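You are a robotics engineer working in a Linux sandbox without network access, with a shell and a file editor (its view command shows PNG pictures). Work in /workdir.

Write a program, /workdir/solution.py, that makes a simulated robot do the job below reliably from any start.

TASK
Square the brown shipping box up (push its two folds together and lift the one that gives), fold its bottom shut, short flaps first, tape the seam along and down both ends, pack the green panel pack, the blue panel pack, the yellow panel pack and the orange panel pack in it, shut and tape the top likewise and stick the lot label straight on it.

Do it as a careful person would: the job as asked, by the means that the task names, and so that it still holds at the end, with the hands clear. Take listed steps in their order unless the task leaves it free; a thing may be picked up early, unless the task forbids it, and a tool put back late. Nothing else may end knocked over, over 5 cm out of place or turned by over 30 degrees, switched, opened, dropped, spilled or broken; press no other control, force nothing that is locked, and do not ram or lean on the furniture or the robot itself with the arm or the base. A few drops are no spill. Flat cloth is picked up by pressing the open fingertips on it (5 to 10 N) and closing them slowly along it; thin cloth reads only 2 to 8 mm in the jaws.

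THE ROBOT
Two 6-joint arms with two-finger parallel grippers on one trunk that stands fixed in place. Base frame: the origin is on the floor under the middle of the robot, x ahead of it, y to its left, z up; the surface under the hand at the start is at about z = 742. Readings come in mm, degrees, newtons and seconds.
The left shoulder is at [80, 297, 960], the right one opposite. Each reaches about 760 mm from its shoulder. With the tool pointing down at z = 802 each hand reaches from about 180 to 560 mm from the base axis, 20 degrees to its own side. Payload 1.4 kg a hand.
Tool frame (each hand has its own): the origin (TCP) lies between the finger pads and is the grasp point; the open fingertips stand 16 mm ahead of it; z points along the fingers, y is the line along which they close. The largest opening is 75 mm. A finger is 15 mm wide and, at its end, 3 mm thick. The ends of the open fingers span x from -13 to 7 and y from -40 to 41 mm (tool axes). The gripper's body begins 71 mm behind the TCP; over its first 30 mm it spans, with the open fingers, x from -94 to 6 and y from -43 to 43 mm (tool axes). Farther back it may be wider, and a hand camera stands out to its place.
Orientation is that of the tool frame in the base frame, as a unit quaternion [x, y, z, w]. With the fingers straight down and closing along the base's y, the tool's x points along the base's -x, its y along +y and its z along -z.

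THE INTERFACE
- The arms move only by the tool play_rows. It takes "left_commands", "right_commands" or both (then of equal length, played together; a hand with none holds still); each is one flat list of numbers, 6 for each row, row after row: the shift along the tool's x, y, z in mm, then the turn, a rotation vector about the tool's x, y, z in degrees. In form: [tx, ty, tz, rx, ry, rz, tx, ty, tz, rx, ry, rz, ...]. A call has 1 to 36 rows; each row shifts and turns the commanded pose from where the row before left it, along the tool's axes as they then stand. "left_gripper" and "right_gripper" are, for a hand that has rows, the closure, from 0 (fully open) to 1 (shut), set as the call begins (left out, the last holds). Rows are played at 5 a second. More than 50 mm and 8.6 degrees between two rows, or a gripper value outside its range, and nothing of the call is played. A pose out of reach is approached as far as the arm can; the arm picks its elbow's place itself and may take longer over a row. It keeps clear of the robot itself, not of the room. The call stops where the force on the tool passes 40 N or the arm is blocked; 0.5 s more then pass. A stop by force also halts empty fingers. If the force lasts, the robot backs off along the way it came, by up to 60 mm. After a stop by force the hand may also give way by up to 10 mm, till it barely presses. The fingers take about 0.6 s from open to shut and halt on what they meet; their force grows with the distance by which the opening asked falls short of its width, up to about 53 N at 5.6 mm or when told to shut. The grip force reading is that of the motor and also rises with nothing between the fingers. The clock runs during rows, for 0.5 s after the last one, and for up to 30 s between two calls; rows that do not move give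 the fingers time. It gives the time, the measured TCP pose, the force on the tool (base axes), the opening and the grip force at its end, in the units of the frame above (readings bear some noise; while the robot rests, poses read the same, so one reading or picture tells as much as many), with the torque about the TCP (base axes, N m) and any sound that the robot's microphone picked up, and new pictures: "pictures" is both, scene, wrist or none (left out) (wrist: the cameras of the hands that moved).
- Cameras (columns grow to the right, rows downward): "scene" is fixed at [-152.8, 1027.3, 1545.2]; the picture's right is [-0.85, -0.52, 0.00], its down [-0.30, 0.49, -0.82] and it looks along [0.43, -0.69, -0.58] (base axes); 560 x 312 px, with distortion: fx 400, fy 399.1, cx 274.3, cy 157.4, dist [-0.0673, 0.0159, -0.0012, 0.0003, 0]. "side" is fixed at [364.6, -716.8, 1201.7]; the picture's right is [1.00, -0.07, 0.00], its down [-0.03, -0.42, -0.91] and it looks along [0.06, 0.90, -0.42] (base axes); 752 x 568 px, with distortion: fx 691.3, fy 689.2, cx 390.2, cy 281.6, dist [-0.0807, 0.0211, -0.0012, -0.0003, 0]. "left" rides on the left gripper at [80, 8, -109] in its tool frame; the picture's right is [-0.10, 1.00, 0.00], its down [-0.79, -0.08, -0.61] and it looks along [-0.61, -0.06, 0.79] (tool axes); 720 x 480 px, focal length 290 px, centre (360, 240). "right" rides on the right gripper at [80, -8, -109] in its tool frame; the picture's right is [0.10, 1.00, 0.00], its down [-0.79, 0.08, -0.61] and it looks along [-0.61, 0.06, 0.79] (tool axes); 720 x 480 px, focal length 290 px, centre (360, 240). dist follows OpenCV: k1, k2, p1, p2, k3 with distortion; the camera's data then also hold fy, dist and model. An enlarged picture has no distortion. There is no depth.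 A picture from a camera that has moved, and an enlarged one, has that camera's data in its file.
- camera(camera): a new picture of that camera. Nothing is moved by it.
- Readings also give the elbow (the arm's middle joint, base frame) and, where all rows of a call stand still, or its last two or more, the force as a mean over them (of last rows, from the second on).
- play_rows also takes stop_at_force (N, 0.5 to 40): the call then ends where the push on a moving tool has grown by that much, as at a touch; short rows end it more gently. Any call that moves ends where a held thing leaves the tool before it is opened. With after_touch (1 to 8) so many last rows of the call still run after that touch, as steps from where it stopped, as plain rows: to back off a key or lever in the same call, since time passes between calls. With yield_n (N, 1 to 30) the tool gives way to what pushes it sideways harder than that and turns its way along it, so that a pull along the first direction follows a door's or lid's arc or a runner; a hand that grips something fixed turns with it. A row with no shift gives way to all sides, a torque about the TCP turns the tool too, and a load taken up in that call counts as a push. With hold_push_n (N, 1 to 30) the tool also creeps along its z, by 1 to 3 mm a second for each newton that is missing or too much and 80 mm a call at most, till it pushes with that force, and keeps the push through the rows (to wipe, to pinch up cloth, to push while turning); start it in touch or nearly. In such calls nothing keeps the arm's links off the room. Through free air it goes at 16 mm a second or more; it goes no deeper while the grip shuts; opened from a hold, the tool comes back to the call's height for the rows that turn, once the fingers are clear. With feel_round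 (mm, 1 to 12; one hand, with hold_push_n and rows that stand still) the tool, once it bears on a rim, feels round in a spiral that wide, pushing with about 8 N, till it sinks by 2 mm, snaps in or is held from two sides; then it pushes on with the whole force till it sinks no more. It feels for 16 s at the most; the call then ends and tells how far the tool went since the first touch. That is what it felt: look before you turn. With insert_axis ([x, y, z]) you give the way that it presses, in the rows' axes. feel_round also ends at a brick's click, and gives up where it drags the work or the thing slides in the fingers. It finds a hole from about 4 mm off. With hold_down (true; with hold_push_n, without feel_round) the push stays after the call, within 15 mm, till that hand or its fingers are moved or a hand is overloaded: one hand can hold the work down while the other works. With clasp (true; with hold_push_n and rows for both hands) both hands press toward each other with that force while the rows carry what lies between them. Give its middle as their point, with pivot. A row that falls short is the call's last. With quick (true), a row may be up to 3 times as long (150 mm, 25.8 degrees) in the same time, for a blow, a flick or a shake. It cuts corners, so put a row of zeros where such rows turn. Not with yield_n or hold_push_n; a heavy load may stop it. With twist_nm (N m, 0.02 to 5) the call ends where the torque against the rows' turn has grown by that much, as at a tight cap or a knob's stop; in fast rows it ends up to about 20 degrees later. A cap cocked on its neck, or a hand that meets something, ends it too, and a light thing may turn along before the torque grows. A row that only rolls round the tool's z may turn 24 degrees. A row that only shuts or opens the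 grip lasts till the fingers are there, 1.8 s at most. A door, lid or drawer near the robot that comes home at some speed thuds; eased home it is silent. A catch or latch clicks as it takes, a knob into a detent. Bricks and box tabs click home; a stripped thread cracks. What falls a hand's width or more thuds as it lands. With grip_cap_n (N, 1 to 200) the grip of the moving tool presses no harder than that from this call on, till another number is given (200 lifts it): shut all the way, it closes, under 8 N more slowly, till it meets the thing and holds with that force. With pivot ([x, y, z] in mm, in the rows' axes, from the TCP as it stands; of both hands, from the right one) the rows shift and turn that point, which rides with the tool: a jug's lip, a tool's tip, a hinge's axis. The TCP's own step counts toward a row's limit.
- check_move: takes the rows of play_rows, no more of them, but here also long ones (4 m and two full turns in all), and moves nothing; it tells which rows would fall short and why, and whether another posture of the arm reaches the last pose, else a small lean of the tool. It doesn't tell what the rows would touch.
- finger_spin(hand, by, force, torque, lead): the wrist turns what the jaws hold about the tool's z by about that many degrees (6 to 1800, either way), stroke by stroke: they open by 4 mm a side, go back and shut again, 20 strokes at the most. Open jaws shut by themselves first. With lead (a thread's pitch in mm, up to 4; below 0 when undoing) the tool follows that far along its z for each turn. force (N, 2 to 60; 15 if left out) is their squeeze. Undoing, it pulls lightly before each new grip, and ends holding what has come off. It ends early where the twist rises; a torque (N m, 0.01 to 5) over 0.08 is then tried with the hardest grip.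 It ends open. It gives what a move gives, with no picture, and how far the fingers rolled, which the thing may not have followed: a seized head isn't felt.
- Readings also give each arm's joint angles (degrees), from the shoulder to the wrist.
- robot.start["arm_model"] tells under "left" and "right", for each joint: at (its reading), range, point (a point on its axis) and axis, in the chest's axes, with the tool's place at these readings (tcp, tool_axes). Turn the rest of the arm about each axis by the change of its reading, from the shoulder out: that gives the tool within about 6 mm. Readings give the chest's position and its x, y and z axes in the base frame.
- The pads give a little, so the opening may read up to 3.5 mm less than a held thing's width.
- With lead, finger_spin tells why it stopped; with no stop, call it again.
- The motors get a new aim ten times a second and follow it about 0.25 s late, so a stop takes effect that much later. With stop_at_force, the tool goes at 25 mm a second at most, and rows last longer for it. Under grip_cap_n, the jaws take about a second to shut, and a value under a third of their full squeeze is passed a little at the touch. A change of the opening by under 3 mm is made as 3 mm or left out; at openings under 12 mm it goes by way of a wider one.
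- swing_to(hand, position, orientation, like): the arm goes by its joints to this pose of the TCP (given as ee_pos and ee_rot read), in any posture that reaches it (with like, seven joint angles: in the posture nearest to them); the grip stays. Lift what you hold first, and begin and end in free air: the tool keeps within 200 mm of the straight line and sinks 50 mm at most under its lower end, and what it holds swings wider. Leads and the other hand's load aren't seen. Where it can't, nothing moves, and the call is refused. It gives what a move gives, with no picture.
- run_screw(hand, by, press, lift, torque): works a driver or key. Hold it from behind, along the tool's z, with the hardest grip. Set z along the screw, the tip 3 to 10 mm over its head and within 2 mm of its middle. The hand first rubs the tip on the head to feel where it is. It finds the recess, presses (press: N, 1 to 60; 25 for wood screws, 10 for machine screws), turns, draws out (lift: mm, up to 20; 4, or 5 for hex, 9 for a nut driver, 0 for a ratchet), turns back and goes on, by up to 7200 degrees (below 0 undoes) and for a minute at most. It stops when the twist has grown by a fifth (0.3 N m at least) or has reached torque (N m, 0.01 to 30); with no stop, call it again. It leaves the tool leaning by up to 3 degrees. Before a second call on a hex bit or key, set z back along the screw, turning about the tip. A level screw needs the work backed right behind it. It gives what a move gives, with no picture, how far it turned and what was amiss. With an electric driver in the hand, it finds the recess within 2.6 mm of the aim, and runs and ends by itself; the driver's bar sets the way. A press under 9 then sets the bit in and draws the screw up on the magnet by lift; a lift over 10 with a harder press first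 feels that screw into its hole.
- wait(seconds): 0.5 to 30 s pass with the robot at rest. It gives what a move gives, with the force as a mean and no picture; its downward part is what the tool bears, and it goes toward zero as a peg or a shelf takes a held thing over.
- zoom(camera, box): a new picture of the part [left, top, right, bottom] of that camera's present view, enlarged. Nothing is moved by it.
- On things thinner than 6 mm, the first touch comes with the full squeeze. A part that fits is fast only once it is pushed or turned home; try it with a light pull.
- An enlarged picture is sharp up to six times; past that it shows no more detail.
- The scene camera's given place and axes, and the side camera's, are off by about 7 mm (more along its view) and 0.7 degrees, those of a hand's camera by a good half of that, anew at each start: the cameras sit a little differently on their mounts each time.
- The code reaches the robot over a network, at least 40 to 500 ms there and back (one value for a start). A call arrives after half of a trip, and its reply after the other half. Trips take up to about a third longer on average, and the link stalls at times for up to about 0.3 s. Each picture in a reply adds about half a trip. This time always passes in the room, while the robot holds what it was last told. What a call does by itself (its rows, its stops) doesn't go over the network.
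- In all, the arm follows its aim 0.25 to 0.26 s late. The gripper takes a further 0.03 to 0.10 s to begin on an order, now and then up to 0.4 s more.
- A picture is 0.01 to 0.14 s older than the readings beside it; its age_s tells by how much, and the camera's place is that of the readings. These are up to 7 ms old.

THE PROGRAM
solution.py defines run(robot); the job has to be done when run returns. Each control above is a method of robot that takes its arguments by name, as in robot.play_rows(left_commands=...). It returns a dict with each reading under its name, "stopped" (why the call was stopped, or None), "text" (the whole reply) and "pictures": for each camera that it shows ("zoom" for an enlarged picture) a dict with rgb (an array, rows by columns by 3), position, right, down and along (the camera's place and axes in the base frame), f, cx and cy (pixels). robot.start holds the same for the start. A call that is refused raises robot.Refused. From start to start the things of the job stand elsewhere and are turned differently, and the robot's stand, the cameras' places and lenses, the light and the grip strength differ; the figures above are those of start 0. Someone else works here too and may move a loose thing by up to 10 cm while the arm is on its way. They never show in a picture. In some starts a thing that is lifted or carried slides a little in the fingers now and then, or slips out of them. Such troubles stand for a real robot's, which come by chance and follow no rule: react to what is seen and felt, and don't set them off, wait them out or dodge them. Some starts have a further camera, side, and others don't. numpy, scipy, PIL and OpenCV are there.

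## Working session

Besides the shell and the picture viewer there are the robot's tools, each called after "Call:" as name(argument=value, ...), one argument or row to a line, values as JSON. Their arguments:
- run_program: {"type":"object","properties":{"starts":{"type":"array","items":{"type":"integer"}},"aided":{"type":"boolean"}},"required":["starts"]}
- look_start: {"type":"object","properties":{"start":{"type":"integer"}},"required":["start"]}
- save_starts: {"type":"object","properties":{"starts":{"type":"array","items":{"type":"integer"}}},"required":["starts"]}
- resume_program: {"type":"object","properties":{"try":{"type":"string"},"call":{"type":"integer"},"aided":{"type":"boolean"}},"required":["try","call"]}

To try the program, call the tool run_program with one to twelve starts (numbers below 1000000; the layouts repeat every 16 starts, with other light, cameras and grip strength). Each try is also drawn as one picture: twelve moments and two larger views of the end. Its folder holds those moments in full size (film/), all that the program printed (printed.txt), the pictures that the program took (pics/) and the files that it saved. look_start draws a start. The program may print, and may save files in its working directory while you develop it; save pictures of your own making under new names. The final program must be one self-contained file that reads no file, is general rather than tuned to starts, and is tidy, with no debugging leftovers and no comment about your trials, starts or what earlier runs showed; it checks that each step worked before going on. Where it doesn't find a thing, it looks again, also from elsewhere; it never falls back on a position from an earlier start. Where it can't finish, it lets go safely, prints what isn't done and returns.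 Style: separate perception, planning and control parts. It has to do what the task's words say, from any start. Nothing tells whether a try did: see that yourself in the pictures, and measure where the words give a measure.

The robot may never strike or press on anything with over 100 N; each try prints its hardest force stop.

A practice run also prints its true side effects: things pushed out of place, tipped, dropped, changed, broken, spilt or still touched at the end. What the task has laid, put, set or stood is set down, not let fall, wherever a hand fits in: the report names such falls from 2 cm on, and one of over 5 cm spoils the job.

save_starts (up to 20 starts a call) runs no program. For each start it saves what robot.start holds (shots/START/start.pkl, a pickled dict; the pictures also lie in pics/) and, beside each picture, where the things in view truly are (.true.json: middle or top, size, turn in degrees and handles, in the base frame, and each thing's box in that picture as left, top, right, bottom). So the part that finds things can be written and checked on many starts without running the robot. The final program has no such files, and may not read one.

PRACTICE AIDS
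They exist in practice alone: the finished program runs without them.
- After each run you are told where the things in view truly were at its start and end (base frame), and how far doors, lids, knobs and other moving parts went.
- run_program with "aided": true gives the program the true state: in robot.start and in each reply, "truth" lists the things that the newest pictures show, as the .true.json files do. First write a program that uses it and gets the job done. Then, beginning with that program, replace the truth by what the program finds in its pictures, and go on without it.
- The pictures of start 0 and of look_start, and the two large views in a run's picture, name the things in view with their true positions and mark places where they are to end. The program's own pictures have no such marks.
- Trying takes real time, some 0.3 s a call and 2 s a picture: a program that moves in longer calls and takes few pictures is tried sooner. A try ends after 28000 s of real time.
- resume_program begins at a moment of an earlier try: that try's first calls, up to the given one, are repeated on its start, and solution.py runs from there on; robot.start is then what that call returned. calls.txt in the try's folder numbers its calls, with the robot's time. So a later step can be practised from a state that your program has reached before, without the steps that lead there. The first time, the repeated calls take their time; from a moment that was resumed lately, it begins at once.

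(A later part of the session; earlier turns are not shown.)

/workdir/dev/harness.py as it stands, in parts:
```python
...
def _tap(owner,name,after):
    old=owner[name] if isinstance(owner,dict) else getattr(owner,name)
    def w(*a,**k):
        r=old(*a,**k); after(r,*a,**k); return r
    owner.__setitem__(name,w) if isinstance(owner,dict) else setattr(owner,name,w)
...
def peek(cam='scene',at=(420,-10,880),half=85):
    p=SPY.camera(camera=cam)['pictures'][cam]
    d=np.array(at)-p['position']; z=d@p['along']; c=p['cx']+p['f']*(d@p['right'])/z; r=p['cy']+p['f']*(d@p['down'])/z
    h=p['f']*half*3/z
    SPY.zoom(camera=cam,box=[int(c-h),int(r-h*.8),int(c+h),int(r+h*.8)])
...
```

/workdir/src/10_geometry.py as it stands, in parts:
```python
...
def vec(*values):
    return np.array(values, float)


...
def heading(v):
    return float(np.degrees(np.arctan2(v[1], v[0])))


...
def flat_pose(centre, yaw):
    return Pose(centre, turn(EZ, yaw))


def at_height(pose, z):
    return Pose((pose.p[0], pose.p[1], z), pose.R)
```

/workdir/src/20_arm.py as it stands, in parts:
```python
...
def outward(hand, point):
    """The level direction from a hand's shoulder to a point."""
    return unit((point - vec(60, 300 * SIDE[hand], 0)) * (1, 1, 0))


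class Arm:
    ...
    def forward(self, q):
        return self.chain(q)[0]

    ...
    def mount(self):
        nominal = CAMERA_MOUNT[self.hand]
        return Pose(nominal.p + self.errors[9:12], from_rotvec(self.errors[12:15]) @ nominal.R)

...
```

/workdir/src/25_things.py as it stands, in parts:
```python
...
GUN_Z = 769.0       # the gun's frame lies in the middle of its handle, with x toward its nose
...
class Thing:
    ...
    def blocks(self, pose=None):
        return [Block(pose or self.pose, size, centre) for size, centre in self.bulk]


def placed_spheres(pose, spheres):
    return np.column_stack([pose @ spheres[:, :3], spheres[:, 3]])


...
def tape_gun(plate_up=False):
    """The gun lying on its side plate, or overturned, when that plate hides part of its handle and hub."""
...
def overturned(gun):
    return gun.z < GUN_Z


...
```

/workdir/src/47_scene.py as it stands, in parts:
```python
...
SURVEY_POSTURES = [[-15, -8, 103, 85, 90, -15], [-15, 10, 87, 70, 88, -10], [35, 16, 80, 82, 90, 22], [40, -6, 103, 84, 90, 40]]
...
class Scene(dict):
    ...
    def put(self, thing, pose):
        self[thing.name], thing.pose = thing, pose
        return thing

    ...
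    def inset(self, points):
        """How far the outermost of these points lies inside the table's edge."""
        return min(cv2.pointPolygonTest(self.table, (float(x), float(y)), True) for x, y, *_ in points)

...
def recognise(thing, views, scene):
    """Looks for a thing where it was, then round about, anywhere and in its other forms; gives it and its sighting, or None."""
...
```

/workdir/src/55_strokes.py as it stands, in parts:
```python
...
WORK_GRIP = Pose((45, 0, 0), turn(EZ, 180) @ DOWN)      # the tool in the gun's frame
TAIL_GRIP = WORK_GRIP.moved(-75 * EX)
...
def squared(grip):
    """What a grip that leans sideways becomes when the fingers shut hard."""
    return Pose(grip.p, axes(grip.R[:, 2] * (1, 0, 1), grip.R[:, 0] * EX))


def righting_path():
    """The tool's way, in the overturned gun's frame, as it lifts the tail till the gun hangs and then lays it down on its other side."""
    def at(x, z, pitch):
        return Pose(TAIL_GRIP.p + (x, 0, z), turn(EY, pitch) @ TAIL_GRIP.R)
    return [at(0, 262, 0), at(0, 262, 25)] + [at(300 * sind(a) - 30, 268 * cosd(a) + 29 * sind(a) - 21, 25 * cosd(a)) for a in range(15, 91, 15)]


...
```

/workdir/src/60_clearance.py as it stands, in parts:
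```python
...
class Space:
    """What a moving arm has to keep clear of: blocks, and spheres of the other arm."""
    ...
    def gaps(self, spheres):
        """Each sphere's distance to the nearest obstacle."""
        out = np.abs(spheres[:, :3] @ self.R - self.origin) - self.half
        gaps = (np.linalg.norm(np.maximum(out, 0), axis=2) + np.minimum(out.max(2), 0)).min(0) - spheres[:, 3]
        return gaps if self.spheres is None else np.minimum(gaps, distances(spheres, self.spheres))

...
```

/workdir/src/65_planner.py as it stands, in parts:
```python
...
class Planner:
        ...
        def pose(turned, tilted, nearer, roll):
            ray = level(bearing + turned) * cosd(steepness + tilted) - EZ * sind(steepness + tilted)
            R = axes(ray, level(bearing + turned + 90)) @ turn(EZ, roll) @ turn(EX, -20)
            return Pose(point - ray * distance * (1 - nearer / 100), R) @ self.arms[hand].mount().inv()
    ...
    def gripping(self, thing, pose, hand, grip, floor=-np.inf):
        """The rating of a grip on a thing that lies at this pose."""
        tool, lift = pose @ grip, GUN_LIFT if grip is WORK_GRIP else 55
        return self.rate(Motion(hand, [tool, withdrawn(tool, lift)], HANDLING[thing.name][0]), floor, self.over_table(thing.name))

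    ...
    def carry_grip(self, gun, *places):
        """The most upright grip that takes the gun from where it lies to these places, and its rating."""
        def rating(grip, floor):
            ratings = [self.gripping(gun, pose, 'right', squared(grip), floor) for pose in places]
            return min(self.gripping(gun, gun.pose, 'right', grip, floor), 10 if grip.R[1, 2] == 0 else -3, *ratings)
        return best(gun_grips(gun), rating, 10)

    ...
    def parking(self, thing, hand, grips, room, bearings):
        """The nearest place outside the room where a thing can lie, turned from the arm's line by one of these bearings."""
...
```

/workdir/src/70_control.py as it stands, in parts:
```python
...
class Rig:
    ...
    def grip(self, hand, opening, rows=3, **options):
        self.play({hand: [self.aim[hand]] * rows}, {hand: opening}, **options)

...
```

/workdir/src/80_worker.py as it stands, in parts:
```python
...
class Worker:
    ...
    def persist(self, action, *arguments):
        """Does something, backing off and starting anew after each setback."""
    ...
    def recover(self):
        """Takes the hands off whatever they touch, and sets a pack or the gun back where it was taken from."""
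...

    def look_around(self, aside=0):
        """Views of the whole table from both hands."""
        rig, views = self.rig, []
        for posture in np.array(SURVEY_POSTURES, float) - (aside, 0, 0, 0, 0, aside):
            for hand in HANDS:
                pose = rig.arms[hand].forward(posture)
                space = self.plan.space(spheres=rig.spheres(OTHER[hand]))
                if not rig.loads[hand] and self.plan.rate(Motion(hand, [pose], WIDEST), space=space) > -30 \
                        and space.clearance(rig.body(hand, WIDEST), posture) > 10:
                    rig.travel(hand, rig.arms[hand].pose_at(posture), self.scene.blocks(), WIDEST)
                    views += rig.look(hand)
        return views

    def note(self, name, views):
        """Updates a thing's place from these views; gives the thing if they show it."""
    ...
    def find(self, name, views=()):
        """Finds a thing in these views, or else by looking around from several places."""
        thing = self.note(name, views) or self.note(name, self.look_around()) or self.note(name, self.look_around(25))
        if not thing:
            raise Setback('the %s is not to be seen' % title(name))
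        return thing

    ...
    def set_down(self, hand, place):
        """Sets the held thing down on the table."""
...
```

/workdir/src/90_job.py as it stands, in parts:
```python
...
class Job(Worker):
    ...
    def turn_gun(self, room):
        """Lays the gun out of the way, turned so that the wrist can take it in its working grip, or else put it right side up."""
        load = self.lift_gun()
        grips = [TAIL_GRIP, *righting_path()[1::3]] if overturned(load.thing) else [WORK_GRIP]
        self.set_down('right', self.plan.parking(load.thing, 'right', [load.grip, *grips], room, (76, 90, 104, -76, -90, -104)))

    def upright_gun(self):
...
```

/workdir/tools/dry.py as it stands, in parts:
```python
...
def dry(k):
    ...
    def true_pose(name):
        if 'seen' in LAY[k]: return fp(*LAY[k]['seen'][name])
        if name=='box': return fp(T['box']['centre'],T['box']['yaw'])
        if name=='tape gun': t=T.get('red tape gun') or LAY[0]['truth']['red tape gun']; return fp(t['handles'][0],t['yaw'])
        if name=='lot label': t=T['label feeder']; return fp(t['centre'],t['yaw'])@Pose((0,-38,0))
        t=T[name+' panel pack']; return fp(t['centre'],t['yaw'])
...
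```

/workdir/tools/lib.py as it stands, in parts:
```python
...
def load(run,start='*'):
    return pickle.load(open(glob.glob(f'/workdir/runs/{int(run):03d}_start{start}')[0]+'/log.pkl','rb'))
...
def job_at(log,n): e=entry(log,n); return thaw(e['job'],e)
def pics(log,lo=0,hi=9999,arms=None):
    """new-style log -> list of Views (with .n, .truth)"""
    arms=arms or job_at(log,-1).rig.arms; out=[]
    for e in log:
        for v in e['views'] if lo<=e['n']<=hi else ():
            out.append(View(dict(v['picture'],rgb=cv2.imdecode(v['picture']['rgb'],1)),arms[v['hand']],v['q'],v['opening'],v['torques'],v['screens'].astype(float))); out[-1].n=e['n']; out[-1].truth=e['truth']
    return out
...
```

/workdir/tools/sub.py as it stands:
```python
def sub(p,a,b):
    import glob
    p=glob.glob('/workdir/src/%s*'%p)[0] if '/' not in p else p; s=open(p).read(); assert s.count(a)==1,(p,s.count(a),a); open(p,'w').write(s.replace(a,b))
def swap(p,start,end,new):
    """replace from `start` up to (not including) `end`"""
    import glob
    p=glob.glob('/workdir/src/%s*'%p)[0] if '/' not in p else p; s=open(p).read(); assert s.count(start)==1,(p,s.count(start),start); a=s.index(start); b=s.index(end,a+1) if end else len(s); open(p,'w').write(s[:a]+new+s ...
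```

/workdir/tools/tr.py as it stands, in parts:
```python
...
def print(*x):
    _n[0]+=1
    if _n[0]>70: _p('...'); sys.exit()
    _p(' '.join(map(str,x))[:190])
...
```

```bash
cd /workdir && cat src/25_things.py | sed -n 1,138p; grep -n "TAIL_GRIP" -B8 -A45 src/55_strokes.py | sed -n 1,110p
```

```text
# ======================================================================================
# The things of the job
# ======================================================================================

# The flat or lying box has its frame on the mat under the middle of the lower long wall, the standing box in the
# middle of its upper rim; x runs along the long walls to the robot's right.
HALF_LENGTH, HALF_WIDTH, WALL, FLAP, BOARD = 113.0, 78.0, 101.0, 76.0, 3.5
LONG_WALL, SHORT_WALL, HALF_SLEEVE = 220.0, 150.0, WALL / 2 + FLAP
SHORT_HINGE, LONG_HINGE = 111.5, 76.5
UPRIGHT_RIM, UPTURNED_RIM = MAT_Z + WALL + 1, MAT_Z + WALL + FLAP
PACK_COLOURS = ('green', 'blue', 'yellow', 'orange')
MOVABLE = ('tape gun', *PACK_COLOURS)
PACK_SIZES = ((82, 46, 40), (82, 40, 46), (46, 40, 82))      # as it lies, fallen on its side, standing on end
LABEL_SIZE, LABEL_Z = (60, 90, 0), 815.0      # the label's y runs from its free end into the feeder
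LABEL_PINCH = vec(0, -35, 0)
GUN_Z = 769.0       # the gun's frame lies in the middle of its handle, with x toward its nose
GUN_HUB, GUN_ROLLER = vec(130, 27, 0), vec(231, -32, 0)
CARD_LEAN, CARD_WIDTH, CARD_HEIGHT = 31.0, 440.0, 330.0


def title(name):
    return name + ' panel pack' * (name in PACK_COLOURS)


def cuboid(size, centre=(0, 0, 0)):
    return np.array(list(itertools.product((-.5, .5), repeat=3))) * size + centre


def disc(radius, centre):
    return np.array([radius * level(a) for a in range(0, 360, 20)]) + centre


class Block:
    """A box-shaped obstacle."""

    def __init__(self, pose, size, centre=(0, 0, 0)):
        self.pose, self.half = pose @ Pose(centre), np.asarray(size, float) / 2

    def corners(self):
        return self.pose @ cuboid(2 * self.half)


class Shape:
    """How a thing looks: `layers(*joints)` gives its convex parts, as arrays of corners, for each colour."""

    def __init__(self, layers, joints=(), spreads=()):
        self.layers = layers if callable(layers) else partial(dict, layers)
        self.joints, self.spreads = np.array(joints, float), np.array(spreads, float)


def sleeve_layers(angle):
    wall = cuboid((LONG_WALL + BOARD * sind(angle), 2 * HALF_SLEEVE, BOARD), (0, 0, BOARD / 2))
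    return {'card': [np.vstack([wall, wall + SHORT_WALL * vec(cosd(angle), 0, sind(angle)) + EZ * BOARD])]}


def box_layers(depth, shear, *flaps):
    """The standing box with this shear and these angles of its left, right, near and far flaps."""
    parts = [cuboid((LONG_WALL + BOARD, SHORT_WALL + 2 * BOARD, depth), (0, 0, -depth / 2))]
    for inward, angle in zip((EX, -EX, EY, -EY), flaps):
        width, hinge = (SHORT_WALL, -inward * LONG_WALL / 2 - EZ * 4) if inward[0] else (LONG_WALL, -inward * LONG_HINGE)
        frame = Pose(hinge, axes(EZ * cosd(angle) + inward * sind(angle), np.cross(EZ, inward)))
        parts.append(frame @ cuboid((width - 6, BOARD, FLAP), (0, 0, FLAP / 2)))
    return {'card': [part + np.outer(part[:, 1], (sind(shear), cosd(shear) - 1, 0)) for part in parts]}


class Thing:
    """A loose thing: how it looks and lies, its bulk as blocks and as spheres in its own frame, and where it is."""

    def __init__(self, name, shape, z, yaws, bulk, spheres=None, weight=0, centre=(0, 0, 0), variants=()):
        self.name, self.shape, self.z, self.yaws, self.bulk = name, shape, z, yaws, bulk
        self.spheres, self.weight, self.centre, self.variants = spheres, weight, centre, variants
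        self.size, self.pose, self.source, self.joints = vec(*bulk[0][0]), None, None, shape.joints

    def blocks(self, pose=None):
        return [Block(pose or self.pose, size, centre) for size, centre in self.bulk]


def placed_spheres(pose, spheres):
    return np.column_stack([pose @ spheres[:, :3], spheres[:, 3]])


def sleeve(angle=2.0, spread=40):
    """The box lying on a long wall, its end walls raised by this angle."""
    lean, height = SHORT_WALL * cosd(angle), SHORT_WALL * sind(angle) + 2 * BOARD
    bulk = [((LONG_WALL + abs(lean) + 2 * BOARD, 2 * HALF_SLEEVE, height), (lean / 2, 0, height / 2))]
    return Thing('box', Shape(sleeve_layers, [angle], [spread]), MAT_Z, range(-135, -44, 5), bulk,
                 variants=[partial(sleeve, other) for other in (2, 30, 60, 90) if spread])


def standing_box(rim, short=0, long=0, spread=25, variants=None):
    """The box standing with its upper rim at this height and its upper flaps folded in by these angles."""
    depth, above = rim - MAT_Z, FLAP * cosd(min(short, long)) + 1
    shape = Shape(partial(box_layers, depth), [0, short, short, long, long], [3] + [spread] * 4)
    bulk = [((2 * HALF_LENGTH, 2 * HALF_WIDTH, depth + above), (0, 0, (above - depth) / 2))]
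    return Thing('box', shape, rim, range(-160, 20, 6), bulk,
                 variants=variants or [partial(standing_box, rim, *flaps) for flaps in ((0, 0), (70, 48), (90, 90))])


def pack(colour, size=PACK_SIZES[0]):
    """A pack about the middle of its top; the green one stands out from the table by its label, or else by its lighter top."""
    length, width, height = size
    body, label = [cuboid(size, (0, 0, -height / 2))], [cuboid((73, 19, 0))]
    if size == PACK_SIZES[0]:
        layers = {'label on green': label} if colour == 'green' else {colour: body, 'neutral': label}
    else:
        layers = {colour: [cuboid((length, width, 0))] if colour == 'green' else body}
    centres = np.vstack([cuboid(vec(*size) - 22), cuboid((0, width - 22, height - 22))[:4]]) - EZ * height / 2
    return Thing(colour, Shape(layers), TABLE_Z + height, range(0, 180, 10), [(size, (0, 0, -height / 2))],
                 np.column_stack([centres, [14] * 12]), .8, (0, 0, -height / 2),
                 [partial(pack, colour, other) for other in PACK_SIZES if other != size])


def tape_gun(plate_up=False):
    """The gun lying on its side plate, or overturned, when that plate hides part of its handle and hub."""
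    handle = np.vstack([cuboid((126, 21, 22)), cuboid((119, 14, 30))]) + EX * 5.5
    hub, frame = disc(36, GUN_HUB + EZ * 24), Pose()
    if plate_up:
        handle[:, 0] = np.minimum(handle[:, 0], 42)
        hub, frame = hub[hub[:, 1] > 38] - EZ * 46, Pose(R=turn(EY, -3.5) @ turn(EX, 180))
    bulk = [((130, 24, 44), (5, 0, -7)), ((40, 56, 30), (55, 4, -14)), ((108, 108, 58), GUN_HUB), ((62, 70, 56), (214, -10, -1))]
    spheres = ([(x, 0, 0, 18) for x in (-45, -20, 5, 30, 55)] + [(x, y, z, 16) for x, y in ((200, -10), (232, -28)) for z in (-16, 0, 16)]
               + [(*(GUN_HUB + 30 * level(a) + EZ * z), 24) for a in range(0, 360, 60) for z in (-8, 8)])
    return Thing('tape gun', Shape({'red under plate' if plate_up else 'red': [frame @ handle, frame @ hub]}), GUN_Z - 8 * plate_up, range(0, 360, 6),
                 [(size, frame @ centre) for size, centre in bulk], placed_spheres(frame, np.array(spheres, float)), 4.4,
                 frame @ (102, 15, -2), [partial(tape_gun, not plate_up)])


def overturned(gun):
    return gun.z < GUN_Z


def lot_label():
    """The label, with the feeder that it lies on as part of its bulk."""
    return Thing('lot label', Shape({'white': [cuboid(LABEL_SIZE)]}), LABEL_Z, range(-180, 0, 10),
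                 [((122, 120, 75), (0, 38, -38)), ((60, 90, 2), (0, 0, 0))],
                 np.array([(x, y, -4, 17) for x in (-15, 15) for y in (-28, 0, 28)], float))


3-# ======================================================================================
4-
5-FINGERTIP, TIP_FRONT, TIP_MIDDLE, TIP_BACK = vec(0, 0, 16), vec(5, 0, 16), vec(-3, 0, 16), vec(-8, 0, 16)
6-TAPING_YAW = -48.0
7-CLASP_FORCE = 6.0
8-HOOK_OPENING, CLASP_OPENING, LABEL_OPENING, PAD_OPENING = 32.0, 62.0, 34.0, 30.0
9-FLAP_OPENING = {'left': PAD_OPENING, 'right': 0.0}
10-WORK_GRIP = Pose((45, 0, 0), turn(EZ, 180) @ DOWN)      # the tool in the gun's frame
11:TAIL_GRIP = WORK_GRIP.moved(-75 * EX)
12-UPRIGHT, ANY_TILT = (0,), (0, 12, -12, 25, -25, 40, -40, 50)
13-TAB_DEPTH = 43.0
14-PACK_SLOTS = ((-3, 30, 0), (-3, -30, 0), (-16, 30, 1), (-16, -30, 1))       # x, y and layer in the box
15-
16-
17-class Step:
18-    """A true tool pose, with the force that a point of the tool is to exert there."""
19-
20-    def __init__(self, pose, push=(0, 0, 0), at=FINGERTIP):
21-        self.pose, self.push, self.at = pose, np.array(push, float), np.array(at, float)
22-
23-    def blend(self, other, part):
24-        at = other.at if not self.push.any() else self.at if not other.push.any() else self.at + (other.at - self.at) * part
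25-        return Step(self.pose.blend(other.pose, part), self.push + (other.push - self.push) * part, at)
26-
27-    def moved(self, shift):
28-        return Step(self.pose.moved(shift), self.push, self.at)
29-
30-    def forces(self, load=None):
31-        """The outside forces on the tool, each as (point in the tool frame, force)."""
32-        return [(self.at, -self.push)] * bool(self.push.any()) + ([(load.centre, -EZ * load.thing.weight)] if load else [])
33-
34-
35-def as_step(goal):
36-    return goal if isinstance(goal, Step) else Step(goal)
37-
38-
39-class Load:
40-    """A thing in a hand; `grip` is the tool's pose in the thing's frame."""
41-
42-    def __init__(self, thing, grip):
43-        self.thing, self.grip = thing, grip
44-        self.centre, self.spheres = grip.inv() @ thing.centre, placed_spheres(grip.inv(), thing.spheres)
45-
46-
47-def lean(toward, angle, x):
48-    """The tool pointing down, its tip leaning by this angle toward a level direction."""
49-    return axes(-EZ * cosd(angle) + unit(toward) * sind(angle), x)
50-
51-
52-def tip_step(frame, point, R, at=FINGERTIP, push=(0, 0, 0)):
53-    """A point of the tool at a place, with an attitude and a push, all given in a thing's frame."""
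54-    return Step(frame @ Pose(np.asarray(point, float) - R @ at, R), frame.R @ push, at)
55-
56-
--
257-def squared(grip):
258-    """What a grip that leans sideways becomes when the fingers shut hard."""
259-    return Pose(grip.p, axes(grip.R[:, 2] * (1, 0, 1), grip.R[:, 0] * EX))
260-
261-
262-def righting_path():
263-    """The tool's way, in the overturned gun's frame, as it lifts the tail till the gun hangs and then lays it down on its other side."""
264-    def at(x, z, pitch):
265:        return Pose(TAIL_GRIP.p + (x, 0, z), turn(EY, pitch) @ TAIL_GRIP.R)
266-    return [at(0, 262, 0), at(0, 262, 25)] + [at(300 * sind(a) - 30, 268 * cosd(a) + 29 * sind(a) - 21, 25 * cosd(a)) for a in range(15, 91, 15)]
267-
268-
269-def pack_grips(thing, hand, tilts):
270-    """Ways to hold a pack across its width, as tool poses in its frame; a tilt takes the fingers farther out or in."""
271-    out = outward(hand, thing.pose.p) @ thing.pose.R
272-    slopes = dict.fromkeys(tuple(np.clip(out * np.tan(np.radians(tilt)), (-1.2, -aside, 0), (1.2, aside, 0)))
273-                           for aside in (.2, .4) for tilt in tilts)
274-    return [Pose((way * 4, 0, -4), axes(slope - EZ, way * EX)) for slope in slopes for way in (1, -1)]
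275-
276-
277-def upended(thing):
278-    return thing.size[2] > thing.size[0]
279-
280-
281-def nudging_path(thing, way, distance, R):
282-    """The shut fingertips' way down behind a pack and along one of its axes: low, so that it slides, or high to lay it flat."""
283-    depth = 20 if upended(thing) else thing.size[2] - 14
284-    point, normal = thing.pose @ (-way * thing.size / 2 - EZ * depth), thing.pose.R @ way
285-    start, end = touch(point, normal, R, 0, 7), touch(point + normal * distance, normal, R, 0, 7)
286-    return [start.moved(EZ * 45), start, touch(point + normal * distance, normal, R, .7), end, end.moved(EZ * 45)]
287-
288-
289-def withdrawn(tool, height):
290-    """A tool pose raised in the plane of its fingers, so that they keep off what lies between them."""
291-    return tool.moved(height * (EZ - tool.R[:, 1] * tool.R[2, 1]))
292-
293-
294-def packing_path(box, hand, load, slot, tilt, apex):
295-    """The tool's way in between the upright flaps and down till the pack stands in its slot, leaning to an apex over the box's middle."""
296-    def holding(R, x, y, z):
297-        corners = (load.grip.inv() @ cuboid(*load.thing.bulk[0])) @ (box.R @ R).T
298-        return at_height(Pose(box @ (x, y, 0) - corners.mean(0), box.R @ R), z - corners[:, 2].min())
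299-    (x, y, floor), inward, rim = slot, SIDE[hand] * EX, box.p[2]
300-    entering, upright = lean(inward + EY * .6, tilt, -inward), axes((x, y, -apex), -inward)
301-    return [holding(entering, x / 2, y * .7, rim + FLAP + 8), holding(Pose(R=upright).blend(Pose(R=entering), .25).R, x, y * .9, rim - 20),
302-            holding(upright, x, y, max(rim - 55, floor + 10)), holding(upright, x, y, floor + 8), holding(upright, x, y, floor - 3)]
303-
304-
305-def label_grip(bearing, way, tilt=0):
306-    """The tool in the label's frame, pinching its free end from this bearing."""
307-    toward = level(90 - bearing)
308-    z = toward * cosd(tilt) - EZ * sind(tilt)
309-    return Pose(LABEL_PINCH - EX * .4 * bearing - z * 8, axes(z, way * np.cross(EZ, toward)))
310-
```

```bash
cd /workdir && cat > /tmp/e.py <<'EOF'
exec(open('/workdir/tools/sub.py').read())
sub('90','''        grips = [TAIL_GRIP, *righting_path()[1::3]] if overturned(load.thing) else [WORK_GRIP]
        self.set_down('right', self.plan.parking(load.thing, 'right', [load.grip, *grips], room, (76, 90, 104, -76, -90, -104)))
''','''        grips, bearings = ([TAIL_GRIP, *righting_path()[1::3]], (120, 135, 150)) if overturned(load.thing) else ([WORK_GRIP], (76, 90, 104))
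        self.set_down('right', self.plan.parking(load.thing, 'right', [load.grip, *grips], room, (*bearings, *np.negative(bearings))))
''')
EOF
python3 /tmp/e.py; cat /tmp/a.py; sed -n 236,260p src/55_strokes.py
```

```text
exec(open('/workdir/tools/plan.py').read())
log=load(90,165); job=job_at(log,-1); P=job.plan; s=job.scene
for n in s: s[n].pose=None
g=tape_gun(True); path=[TAIL_GRIP,*righting_path()]
for b in (60,90,120,150,-90,-120):
  for r in (280,340,400,460,520):
    p=flat_pose(vec(60,-300,761)+r*level(-35),-35+b)
    print(b,r,[round(P.rate(Motion('right',[p@x]))) for x in path],'|',[round(P.rate(Motion('right',[p@x@Pose(R=turn(EZ,180))]))) for x in path])
    """The gun's way up the right end wall, along the seam, down the left end wall, through the cut and off."""
    at = partial(roller_step, box, grip)
    wall, right, left, down = HALF_LENGTH + 12, (-5.5, 0, 0), (5.2, 0, 0), (0, 0, -6.5)
    return {
        'ready': [at(wall + 25, -TAB_DEPTH, 10)],
        'up': [at(wall, -TAB_DEPTH, 10)] + [at(wall, -TAB_DEPTH, 10, right)] * 3 + [at(wall, -12, 10, right), at(wall, -12, 10)],
        'over': [at(wall + 1, 12, 10), at(114, 23, 10), at(94, 19, 10)] + [at(94, 16, 10, down)] * 3 + [at(45, 16, 5, down)],
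        'along': [at(0, 14, -5, down), at(-30, 14, -12, down), at(-60, 14, -20, down), at(-101, 14, -38, down), at(-101, 14, -38)],
        'down': [at(-118, 16, -44), at(-wall - 3, 6, -48), at(-wall, -12, -48)] + [at(-wall, -12, -48, left)] * 3
                + [at(-wall, -TAB_DEPTH, -48, left)] * 2,
        'cut': [at(-wall, -TAB_DEPTH, -36, (4, 0, 0))] * 2 + [at(-wall, -TAB_DEPTH, -36), at(-wall - 25, 5 - TAB_DEPTH, -36)],
        'off': [at(-wall - 25, 50, -36)]}


def gun_grips(gun):
    """Ways to carry the gun by its handle, the most upright first; on an overturned gun the plate leaves room for one way round only."""
    out = np.sign(outward('right', gun.pose.p) @ gun.pose.R[:, 1])
    return [Pose((12 + 3 * way, 0, 0), axes((way * slope, out * aside, -1), -way * EX))
            for aside in (0, .12, .24) for way in ((-1,) if overturned(gun) else (1, -1)) for slope in (0, .21, .47)]


def squared(grip):
    """What a grip that leans sideways becomes when the fingers shut hard."""
    return Pose(grip.p, axes(grip.R[:, 2] * (1, 0, 1), grip.R[:, 0] * EX))
```

```bash
cd /workdir && cat > /tmp/e.py <<'EOF'
exec(open('/workdir/tools/sub.py').read())
sub('80','''    def look_around(self, aside=0):
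        """Views of the whole table from both hands."""''','''    def look_around(self, aside=0, ahead=0):
        """Views of the whole table from both hands, turned aside and pitched ahead by these angles."""''')
sub('80','- (aside, 0, 0, 0, 0, aside):','- (aside, 0, 0, ahead, 0, aside):')
sub('80','''        thing = self.note(name, views) or self.note(name, self.look_around()) or self.note(name, self.look_around(25))
''','''        thing = self.note(name, views)
        for angles in ((0, 0), (25, 0), (10, 22)):
            thing = thing or self.note(name, self.look_around(*angles))
''')
EOF
python3 /tmp/e.py
cat > /tmp/a.py <<'EOF'
exec(open('/workdir/tools/plan.py').read())
for run,st,p in ((90,165,flat_pose((679,-410,761),153)),(83,110,None)):
    log=load(run,st); job=job_at(log,-1); P=job.plan; s=job.scene
    if not hasattr(P,'missed'): P.missed=[]
    t=log[-1]['truth']['red tape gun']; print(t)
    if p is None:
        f=recognise(tape_gun(),pics(log,log[-1]['n']-40),s); p=at_height(f[1].pose,761); print(p.p,p.yaw)
    g=tape_gun(True); s.put(g,p); grip,sc=P.carry_grip(g); print('carry',sc)
    g.source,g.pose=p,None
    t0=time.time()
    try:
        q=P.parking(g,'right',[squared(grip),TAIL_GRIP,*righting_path()[1::3]],job.room,(120,135,150,-120,-135,-150)); print(q.p,q.yaw,time.time()-t0)
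        print([round(P.gripping(g,q,'right',x)) for x in [squared(grip),TAIL_GRIP,*righting_path()]])
    except Failure as e: print(e,time.time()-t0)
a=job.rig.arms['right']
for ah in (0,22):
  for po in np.array(SURVEY_POSTURES,float)-(10,0,0,ah,0,10):
    c=a.forward(po)@a.mount(); d=c.R[:,2]; print(ah,c.p,c.p+d*(742-c.p[2])/d[2])
EOF
python3 /tmp/a.py
```

```text
{'name': 'red tape gun', 'centre': [604.0, -352.0, 767.0], 'size': [307.0, 125.0, 58.0], 'yaw': 153.0, 'tilt': 176, 'foot_top_z': [727.0, 808.0], 'handles': [[679.0, -410.0, 761.0]]}
carry -3
there is no room or reach to put the tape gun aside 1.5688068866729736
{'name': 'red tape gun', 'centre': [584.0, -403.0, 767.0], 'size': [307.0, 125.0, 58.0], 'yaw': 107.0, 'tilt': 176, 'foot_top_z': [727.0, 808.0], 'handles': [[594.0, -497.0, 761.0]]}Traceback (most recent call last):
  File "/tmp/a.py", line 7, in <module>
    f=recognise(tape_gun(),pics(log,log[-1]['n']-40),s); p=at_height(f[1].pose,761); print(p.p,p.yaw)
                                                                     ~^^^
TypeError: 'NoneType' object is not subscriptable
```

```bash
cd /workdir && cat > /tmp/a.py <<'EOF'
exec(open('/workdir/tools/plan.py').read())
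for run,st,p in ((90,165,flat_pose((679,-410,761),153)),(83,110,flat_pose((594,-497,761),107))):
    log=load(run,st); job=job_at(log,-1); P=job.plan; s=job.scene
    if not hasattr(P,'missed'): P.missed=[]
    print(s.table.tolist(),job.spot.p,[(n,t.pose.p) for n,t in s.items() if t.pose])
    g=tape_gun(True); s.put(g,p); grip,sc=P.carry_grip(g); print('carry',sc,grip.R)
    g.source,g.pose=p,None
    room=job.room; room=room[room[:,2]-room[:,3]<GUN_Z+50]
    space=Space(s.blocks('tape gun')[1:],room); res=[]
    for x,y,b in itertools.product(range(180,620,20),range(140,760,20),(105,120,135,150,180,-105,-120,-135,-150)):
        pl=vec(x,-y,g.z); q=flat_pose(pl,heading(outward('right',pl))+b); sp=placed_spheres(q,g.spheres)
        a=s.inset(sp)-10
        if a<-30: continue
        c=space.gaps(sp).min()
        if c<-30: continue
        r=[round(P.gripping(g,q,'right',k)) for k in [squared(grip),TAIL_GRIP,*righting_path()[1::3]]]
        res.append((min(a,c,*r),x,y,b,round(a),round(c),r))
    res.sort(reverse=True)
    for r in res[:12]: print(r)
a=job.rig.arms['right']
for ah in (0,22):
  for po in np.array(SURVEY_POSTURES,float)-(10,0,0,ah,0,10):
    c=a.forward(po)@a.mount(); d=c.R[:,2]; print(ah,c.p,c.p+d*(742-c.p[2])/d[2])
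EOF
python3 /tmp/a.py
```

```text
[[876.0, -268.0], [856.0, 576.0], [852.0, 608.0], [844.0, 648.0], [820.0, 648.0], [532.0, 628.0], [444.0, 620.0], [232.0, 600.0], [184.0, 592.0], [180.0, 588.0], [180.0, 560.0], [184.0, 448.0], [192.0, 368.0], [216.0, 140.0], [252.0, -196.0], [276.0, -416.0], [304.0, -668.0], [308.0, -692.0], [340.0, -692.0], [412.0, -684.0], [584.0, -664.0], [616.0, -660.0], [668.0, -652.0], [876.0, -608.0]] [425.   0. 742.] [('box', array([417.6,   4.7, 919. ])), ('lot label', array([457.4, 358.1, 815. ])), ('green', array([347.9, 308.2, 780. ])), ('blue', array([550.7, 243.1, 780. ])), ('yellow', array([ 432.5, -281.9,  780. ])), ('orange', array([ 359.3, -380.1,  780. ]))]
carry -3 [[ 0.9  0.  -0.4]
 [-0.1 -1.  -0.2]
 [-0.4  0.2 -0.9]]
(-3.321824020384189, 300, 420, 120, -3, -2, [0, 20, 20, 20, 20])
(-6, 460, 380, -120, 24, 4, [11, -3, -6, 20, 20])
(-7, 480, 180, 180, -6, -1, [3, 20, 14, 20, -7])
(-7, 440, 200, -150, 12, -7, [3, -7, 20, 20, -5])
(np.float64(-7.508729716047608), 500, 220, 180, 4, -8, [20, 20, 3, 20, -1])
(np.float64(-8.099468408977145), 420, 500, 120, 117, -8, [20, 20, -8, 20, -8])
(-8.581415919990928, 440, 400, -120, -9, 9, [-1, 6, 2, 20, 20])
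(-8.78754825313204, 320, 560, 105, -9, -6, [20, 20, -8, 15, -1])
(-10, 460, 400, -120, 13, 20, [15, 14, -10, 20, 20])
(np.float64(-10.123509201595613), 300, 420, 105, 0, -10, [5, 20, 6, 13, -3])
(-11, 440, 380, -120, 2, -5, [-5, -11, 5, 20, 20])
(-11, 320, 640, 135, -3, -5, [20, 20, -11, 20, -11])
[[876.0, 532.0], [580.0, 548.0], [496.0, 552.0], [316.0, 560.0], [296.0, 560.0], [292.0, 516.0], [288.0, 396.0], [284.0, 256.0], [276.0, -32.0], [260.0, -616.0], [260.0, -736.0], [844.0, -748.0], [872.0, -748.0], [876.0, -736.0]] [395. -40. 742.] [('box', array([380.9, -27.2, 844. ])), ('lot label', array([544.8, 317.4, 815. ]))]
carry -3 [[ 0.9  0.  -0.4]
 [-0.1 -1.  -0.1]
 [-0.4  0.1 -0.9]]
(5, 340, 520, 135, 6, 27, [20, 20, 5, 20, 20])
(4.305179495675985, 320, 540, 135, 4, 43, [20, 20, 5, 20, 20])
(4, 420, 280, -135, 6, 9, [20, 20, 4, 20, 20])
(3.3561981103442484, 300, 560, 135, 3, 54, [20, 20, 6, 20, 20])
(3, 420, 260, -135, 10, 10, [20, 17, 3, 20, 20])
(3, 360, 500, 135, 8, 16, [20, 20, 3, 20, 20])
(2.318348185989132, 280, 580, 135, 2, 62, [20, 20, 5, 20, 20])
(1.7510298435229696, 420, 300, -135, 2, 9, [20, 20, 4, 20, 20])
(1.1179411180364127, 440, 240, -150, 1, 10, [20, 20, 7, 20, 4])
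(1, 320, 560, 135, 14, 46, [20, 20, 1, 20, 20])
(0, 380, 480, 135, 11, 6, [20, 20, 0, 20, 20])
(0, 340, 540, 135, 16, 35, [20, 20, 0, 20, 20])
0 [ 146.5 -407.8 1129.2] [ 446.7 -377.1  742. ]
0 [ 252.6 -444.3 1095.1] [ 682.3 -463.4  742. ]
0 [ 255.9 -190.4 1112.9] [549.1 -88.9 742. ]
0 [ 144.2 -189.2 1123.5] [ 430.6 -162.6  742. ]
22 [ 198.1 -431.8 1098. ] [ 761.4 -462.6  742. ]
22 [ 310.4 -471.3 1076.1] [1289.9 -588.7  742. ]
22 [ 309.5 -165.4 1078.2] [896.9  56.6 742. ]
22 [ 193.2 -160.9 1090. ] [728.7 -40.5 742. ]
```

```bash
cd /workdir && sed -i 's/room=job.room; room=/room=job.room[-1:]; room=/; s/res\[:12\]/res[:6]/; /^a=job/,$d' /tmp/a.py && python3 /tmp/a.py | cut -c1-150; python3 tools/tr.py 90 165 204 212 -t gun | cut -c1-260
```

```text
[[876.0, -268.0], [856.0, 576.0], [852.0, 608.0], [844.0, 648.0], [820.0, 648.0], [532.0, 628.0], [444.0, 620.0], [232.0, 600.0], [184.0, 592.0], [180
carry -3 [[ 0.9  0.  -0.4]
 [-0.1 -1.  -0.2]
 [-0.4  0.2 -0.9]]
(-3.321824020384189, 300, 420, 120, -3, -2, [0, 20, 20, 20, 20])
(-6, 460, 380, -120, 24, 4, [11, -3, -6, 20, 20])
(-7, 480, 180, 180, -6, -1, [3, 20, 14, 20, -7])
(-7, 440, 200, -150, 12, -7, [3, -7, 20, 20, -5])
(np.float64(-7.508729716047608), 500, 220, 180, 4, -8, [20, 20, 3, 20, -1])
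(np.float64(-8.099468408977145), 420, 500, 120, 117, -8, [20, 20, -8, 20, -8])
[[876.0, 532.0], [580.0, 548.0], [496.0, 552.0], [316.0, 560.0], [296.0, 560.0], [292.0, 516.0], [288.0, 396.0], [284.0, 256.0], [276.0, -32.0], [260.
carry -3 [[ 0.9  0.  -0.4]
 [-0.1 -1.  -0.1]
 [-0.4  0.1 -0.9]]
(5, 340, 520, 135, 6, 100, [20, 20, 5, 20, 20])
(4.305179495675985, 320, 540, 135, 4, 98, [20, 20, 5, 20, 20])
(4, 420, 280, -135, 6, 44, [20, 20, 4, 20, 20])
(3.3561981103442484, 300, 560, 135, 3, 96, [20, 20, 6, 20, 20])
(3, 420, 260, -135, 10, 22, [20, 17, 3, 20, 20])
(3, 360, 500, 135, 8, 93, [20, 20, 3, 20, 20])
204 369s tape>check_gun>check_load    gun(458,-504,912)y49 t1
       load True [42.6  0.3 -1.9]
207 371s tape>see_box>watch_box    
       see box [418.2   0.4 919.4] -44.9 [-1.2 79.8 76.6 50.4 45.6] share 1.0 doubt 1.73 | need hold the box for taping 18.17
208 379s lay_tape>go>travel R    stopped:stopped in row 33 (right hand): the held thing left the tool; the comm
       PRINT Trying again: a move was stopped in row 33 (right hand): the held thing left the tool.
```

```bash
cd /workdir && cat > /tmp/e.py <<'EOF'
exec(open('/workdir/tools/sub.py').read())
sub('65',"GUN_LIFT if grip is WORK_GRIP else 55\n","GUN_LIFT if grip is WORK_GRIP else 55 * (grip.p[2] < 55)\n")
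EOF
python3 /tmp/e.py; sed -i 's/room=job.room\[-1:\]; room=/room=job.room; room=/' /tmp/a.py; python3 /tmp/a.py | cut -c1-150 | grep '^('
cat > dev/x8.py <<'EOF'
def main(job):
    old=job.scene['tape gun']; g=tape_gun(); g.source=old.source; job.scene['tape gun']=g
    job.rig.loads['right']=None
    if not hasattr(job.plan,'missed'): job.plan.missed=[]
    job.recover()
    SPY.step=4
    _tap(Worker,'let_lie',lambda r,*a:peek(at=tuple(r.pose.p),half=100))
    g=job.persist(job.upright_gun)
    print(g.pose.p,g.pose.yaw)
EOF
./build.py 90_165:208 dev/x8.py
```

```text
(20, 480, 420, -120, 25, 31, [20, 20, 20, 20, 20])
(19, 360, 580, 105, 30, 20, [20, 20, 20, 20, 19])
(18, 500, 420, -120, 47, 27, [20, 20, 18, 20, 20])
(17, 460, 420, -105, 41, 43, [20, 18, 17, 20, 20])
(np.float64(16.363796514378066), 480, 400, -120, 35, 16, [20, 20, 20, 20, 20])
(16.287936975344554, 480, 440, -120, 16, 46, [20, 20, 20, 20, 20])
(20, 480, 380, -135, 31, 35, [20, 20, 20, 20, 20])
(20, 480, 360, -135, 38, 34, [20, 20, 20, 20, 20])
(20, 480, 340, -135, 46, 34, [20, 20, 20, 20, 20])
(20, 480, 320, -135, 53, 25, [20, 20, 20, 20, 20])
(20, 460, 340, -135, 25, 34, [20, 20, 20, 20, 20])
(20, 460, 320, -135, 33, 23, [20, 20, 20, 20, 20])
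resume 090_start165 call 208 step 4
```

Call:
resume_program(
  try="090_start165",
  call=208,
  aided=true,
)

```text
start 165: the program ran to its end; ended at 529 s after 151 calls; force stops 0; side effects: none; picture: runs/101_start165/film.png
truly, at the start (base frame, mm): brown shipping box middle [485.0, 28.0, 744.0], turned -90.0 degrees; green panel pack middle [349.0, 305.0, 760.0], turned 62.0 degrees; brown shipping box inside top [441.0, 28.0, 820.0], turned -90.0 degrees; blue panel pack middle [552.0, 241.0, 760.0], turned -32.0 degrees; yellow panel pack middle [434.0, -283.0, 761.0], turned 116.0 degrees; orange panel pack middle [535.0, -287.0, 760.0], turned 172.0 degrees; lot label middle [458.0, 355.0, 815.0], turned -66.0 degrees; brown shipping box back bottom flap middle [397.0, -122.0, 753.0], turned to 0.0 degrees (shut 90.0, open 0.0); brown shipping box back wall middle [486.0, -122.0, 753.0], turned to 178.0 degrees (shut 90.0, open 0.0); brown shipping box right wall middle [486.0, -157.0, 746.0], turned to 2.0 degrees (shut 90.0, open 0.0); brown shipping box front bottom flap middle [397.0, 28.0, 744.0], turned to 0.0 degrees (shut 90.0, open 0.0); brown shipping box left bottom flap middle [400.0, 63.0, 750.0], turned to 0.0 degrees (shut 90.0, open 0.0); brown shipping box back top flap middle [575.0, -121.0, 753.0], turned to 0.0 degrees (shut 90.0, open 0.0); brown shipping box left wall middle [485.0, 63.0, 750.0], turned to 2.0 degrees (shut 90.0, open 0.0); label feeder middle [493.0, 371.0, 777.0], turned -66.0 degrees; brown shipping box front top flap middle [574.0, 29.0, 744.0], turned to 0.0 degrees (shut 90.0, open 0.0)
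truly, at the end (base frame, mm): brown shipping box middle [311.0, 1.0, 868.0], turned -58.0 degrees; green panel pack middle [349.0, 305.0, 760.0], turned 62.0 degrees; brown shipping box inside top [376.0, 41.0, 913.0], turned -58.0 degrees; blue panel pack middle [552.0, 240.0, 760.0], turned -32.0 degrees; yellow panel pack middle [434.0, -283.0, 761.0], turned 115.0 degrees; orange panel pack middle [361.0, -383.0, 760.0], turned 165.0 degrees; lot label middle [458.0, 355.0, 815.0], turned -66.0 degrees; brown shipping box left bottom flap middle [338.0, 101.0, 914.0], turned to 92.3 degrees (shut 90.0, open 0.0); brown shipping box front bottom flap middle [336.0, 16.0, 943.0], turned to 50.4 degrees (shut 90.0, open 0.0); brown shipping box back bottom flap middle [421.0, 61.0, 945.0], turned to 48.3 degrees (shut 90.0, open 0.0); brown shipping box left wall middle [319.0, 134.0, 868.0], turned to 87.4 degrees (shut 90.0, open 0.0); brown shipping box right bottom flap middle [418.0, -23.0, 914.0], turned to 91.9 degrees (shut 90.0, open 0.0); brown shipping box right wall middle [437.0, -57.0, 868.0], turned to 87.4 degrees (shut 90.0, open 0.0); brown shipping box back wall middle [445.0, 76.0, 868.0], turned to 92.6 degrees (shut 90.0, open 0.0); brown shipping box left top flap middle [319.0, 134.0, 784.0], turned to 0.1 degrees (shut 90.0, open 0.0); brown shipping box front top flap middle [312.0, 1.0, 780.0], turned to 1.2 degrees (shut 90.0, open 0.0)
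truly, parts that move: brown shipping box back bottom flap turns from 90 (shut) to 0 (open) degrees: 0 at the start, 0 to 48.6 on the way, 48.3 at the end; brown shipping box back wall turns from 90 (shut) to 0 (open) degrees: 178 at the start, 92.6 to 178 on the way, 92.6 at the end; brown shipping box right wall turns from 90 (shut) to 0 (open) degrees: 2 at the start, 2 to 87.4 on the way, 87.4 at the end; brown shipping box front bottom flap turns from 90 (shut) to 0 (open) degrees: 0 at the start, 0 to 50.8 on the way, 50.4 at the end; brown shipping box left bottom flap turns from 90 (shut) to 0 (open) degrees: 0 at the start, 0 to 92.3 on the way, 92.3 at the end; brown shipping box back top flap turns from 90 (shut) to 0 (open) degrees: 0 at the start, -0.2 to 0 on the way, -0.2 at the end; brown shipping box left wall turns from 90 (shut) to 0 (open) degrees: 2 at the start, 2 to 87.4 on the way, 87.4 at the end; brown shipping box front top flap turns from 90 (shut) to 0 (open) degrees: 0 at the start, 0 to 1.2 on the way, 1.2 at the end
[282] Trying again: the tape gun is not to be seen.
[355] Trying again: there is no room or reach to grip the tape gun.
[356] Trying again: there is no room or reach to grip the tape gun.
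[357] Trying again: there is no room or reach to grip the tape gun.
[358] Trying again: there is no room or reach to grip the tape gun.
[359] EXC step 4 Setback('there is no room or reach to grip the tape gun')
[359] ['lift_gun:2474', 'take:2078', '<lambda>:2474', 'w:2708', 'need:1457']
```

```bash
cd /workdir && python3 tools/tr.py 101 165 208 360 -t gun,box | grep -v "^ *$" | cut -c1-200 | head -70; cat tools/tr.py | head -30
```

```text
208 379s __init__    gun(573,-163,1105)y123 t92 mid(422,-3,868)y-45 t90 w87 B92/92/51/49 T-0/-0/1/-0
209 380s main>recover LR   gun(550,-183,1112)y124 t92 mid(422,-3,868)y-45 t90 w87 B92/92/51/49 T-0/-0/1/-0
213 385s look_around>travel>resync    gun(549,-186,1116)y120 t92 mid(422,-3,868)y-45 t90 w87 B92/92/51/49 T-0/-0/1/-0
214 388s find>look_around>travel R   gun(549,-186,1116)y120 t92 mid(378,38,868)y-58 t90 w87 B92/92/50/48 T0/-0/1/-0
220 393s find>look_around>travel R   gun(717,-347,761)y162 t176 mid(378,38,868)y-58 t90 w87 B92/92/50/48 T0/-0/1/-0
229 402s find>look_around>travel L   gun(717,-347,761)y162 t176 mid(378,38,868)y-58 t90 w87 B92/92/50/48 T0/1/1/-0
234 404s locate>find>look_around    
       see tape gun NOT FOUND
258 428s locate>find>look_around    
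       see tape gun NOT FOUND
282 451s locate>find>look_around    
       see tape gun NOT FOUND | PRINT Trying again: the tape gun is not to be seen.
307 475s locate>find>look_around    
       see tape gun NOT FOUND
331 498s locate>find>look_around    
       see tape gun NOT FOUND
355 522s locate>find>look_around    
       see tape gun [ 715.4 -347.2  760.6] 162.2 [] share 0.65 doubt 1.21 | PRINT Trying again: there is no room or reach to grip the tape gun.
356 525s main>recover LR   
       PRINT Trying again: there is no room or reach to grip the tape gun.
357 527s main>recover LR   
       PRINT Trying again: there is no room or reach to grip the tape gun.
358 528s main>recover LR   
       PRINT Trying again: there is no room or reach to grip the tape gun.
359 529s main>recover LR   
       PRINT EXC step 4 Setback('there is no room or reach to grip the tape gun')
       PRINT ['lift_gun:2474', 'take:2078', '<lambda>:2474', 'w:2708', 'need:1457']
#!/usr/bin/env python3
# tr.py RUN START [from [to]] [-a] [-t name,name]: trace of a run (RUN 0 = dry); default only calls with news
import sys,glob,pickle,numpy as np
a=[x for x in sys.argv[1:]]; allc='-a' in a; names=[]
if '-t' in a: i=a.index('-t'); names=a[i+1].split(','); del a[i:i+2]
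hands='-h' in a
a=[x for x in a if x[0]!='-']
d=glob.glob(('/tmp/dry' if int(a[0])==0 else '/workdir/runs')+f'/{int(a[0]):03d}_start{a[1]}')[0]; L=pickle.load(open(d+'/log.pkl','rb'))
def num(x,end=0):
    if x[0]!='@': return int(x)
    return next((e['n'] for e in L if any(s.startswith(f'STEP {int(x[1:])+end} ') for s in e['say'])),9999)
lo=num(a[2]) if len(a)>2 else 0; hi=num(a[3],1) if len(a)>3 else 9999
def box(T):
    if 'box' not in T: return ''
    g=lambda n:'%.0f'%T['box '+n]['now'] if 'box '+n in T else '?'
    b=T['box']; o='box(%.0f,%.0f,%.0f)y%.0f t%.0f'%(*b['centre'],b['yaw'],b['tilt'])
    if 'box back wall' in T and b['tilt']>45: o='mid(%.0f,%.0f,%.0f)y%.0f t%.0f'%(*(np.add(b['centre'],T['box back wall']['centre'])/2),b['yaw'],b['tilt'])
    return o+' w'+g('right wall')+' B'+'/'.join(g(s+' bottom flap') for s in('left','right','front','back'))+' T'+'/'.join(g(s+' top flap') for s in('left','right','front','back'))
def thing(T,n): return ' '.join('%s(%.0f,%.0f,%.0f)y%.0f t%.0f'%(n,*(t.get('handles') or [t['centre']])[0],t['yaw'],t['tilt']) for k,t in T.items() if n in k and 'yaw' in t and 'centre' in t)
last=None
_p=print; _n=[0]
def print(*x):
    _n[0]+=1
    if _n[0]>70: _p('...'); sys.exit()
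    _p(' '.join(map(str,x))[:190])
for e in L:
    if not lo<=e['n']<=hi: continue
    st=' '.join(box(e['truth']) if n=='box' else thing(e['truth'],n) for n in names or ['box'])
    snd=[f'{k}:{str(v)[:70]}' for k,v in e.items() if 'sound' in k or 'reach' in k or k=='stopped' and v]
    say=[s for s in e['say'] if allc or not s.startswith('need look')]
```

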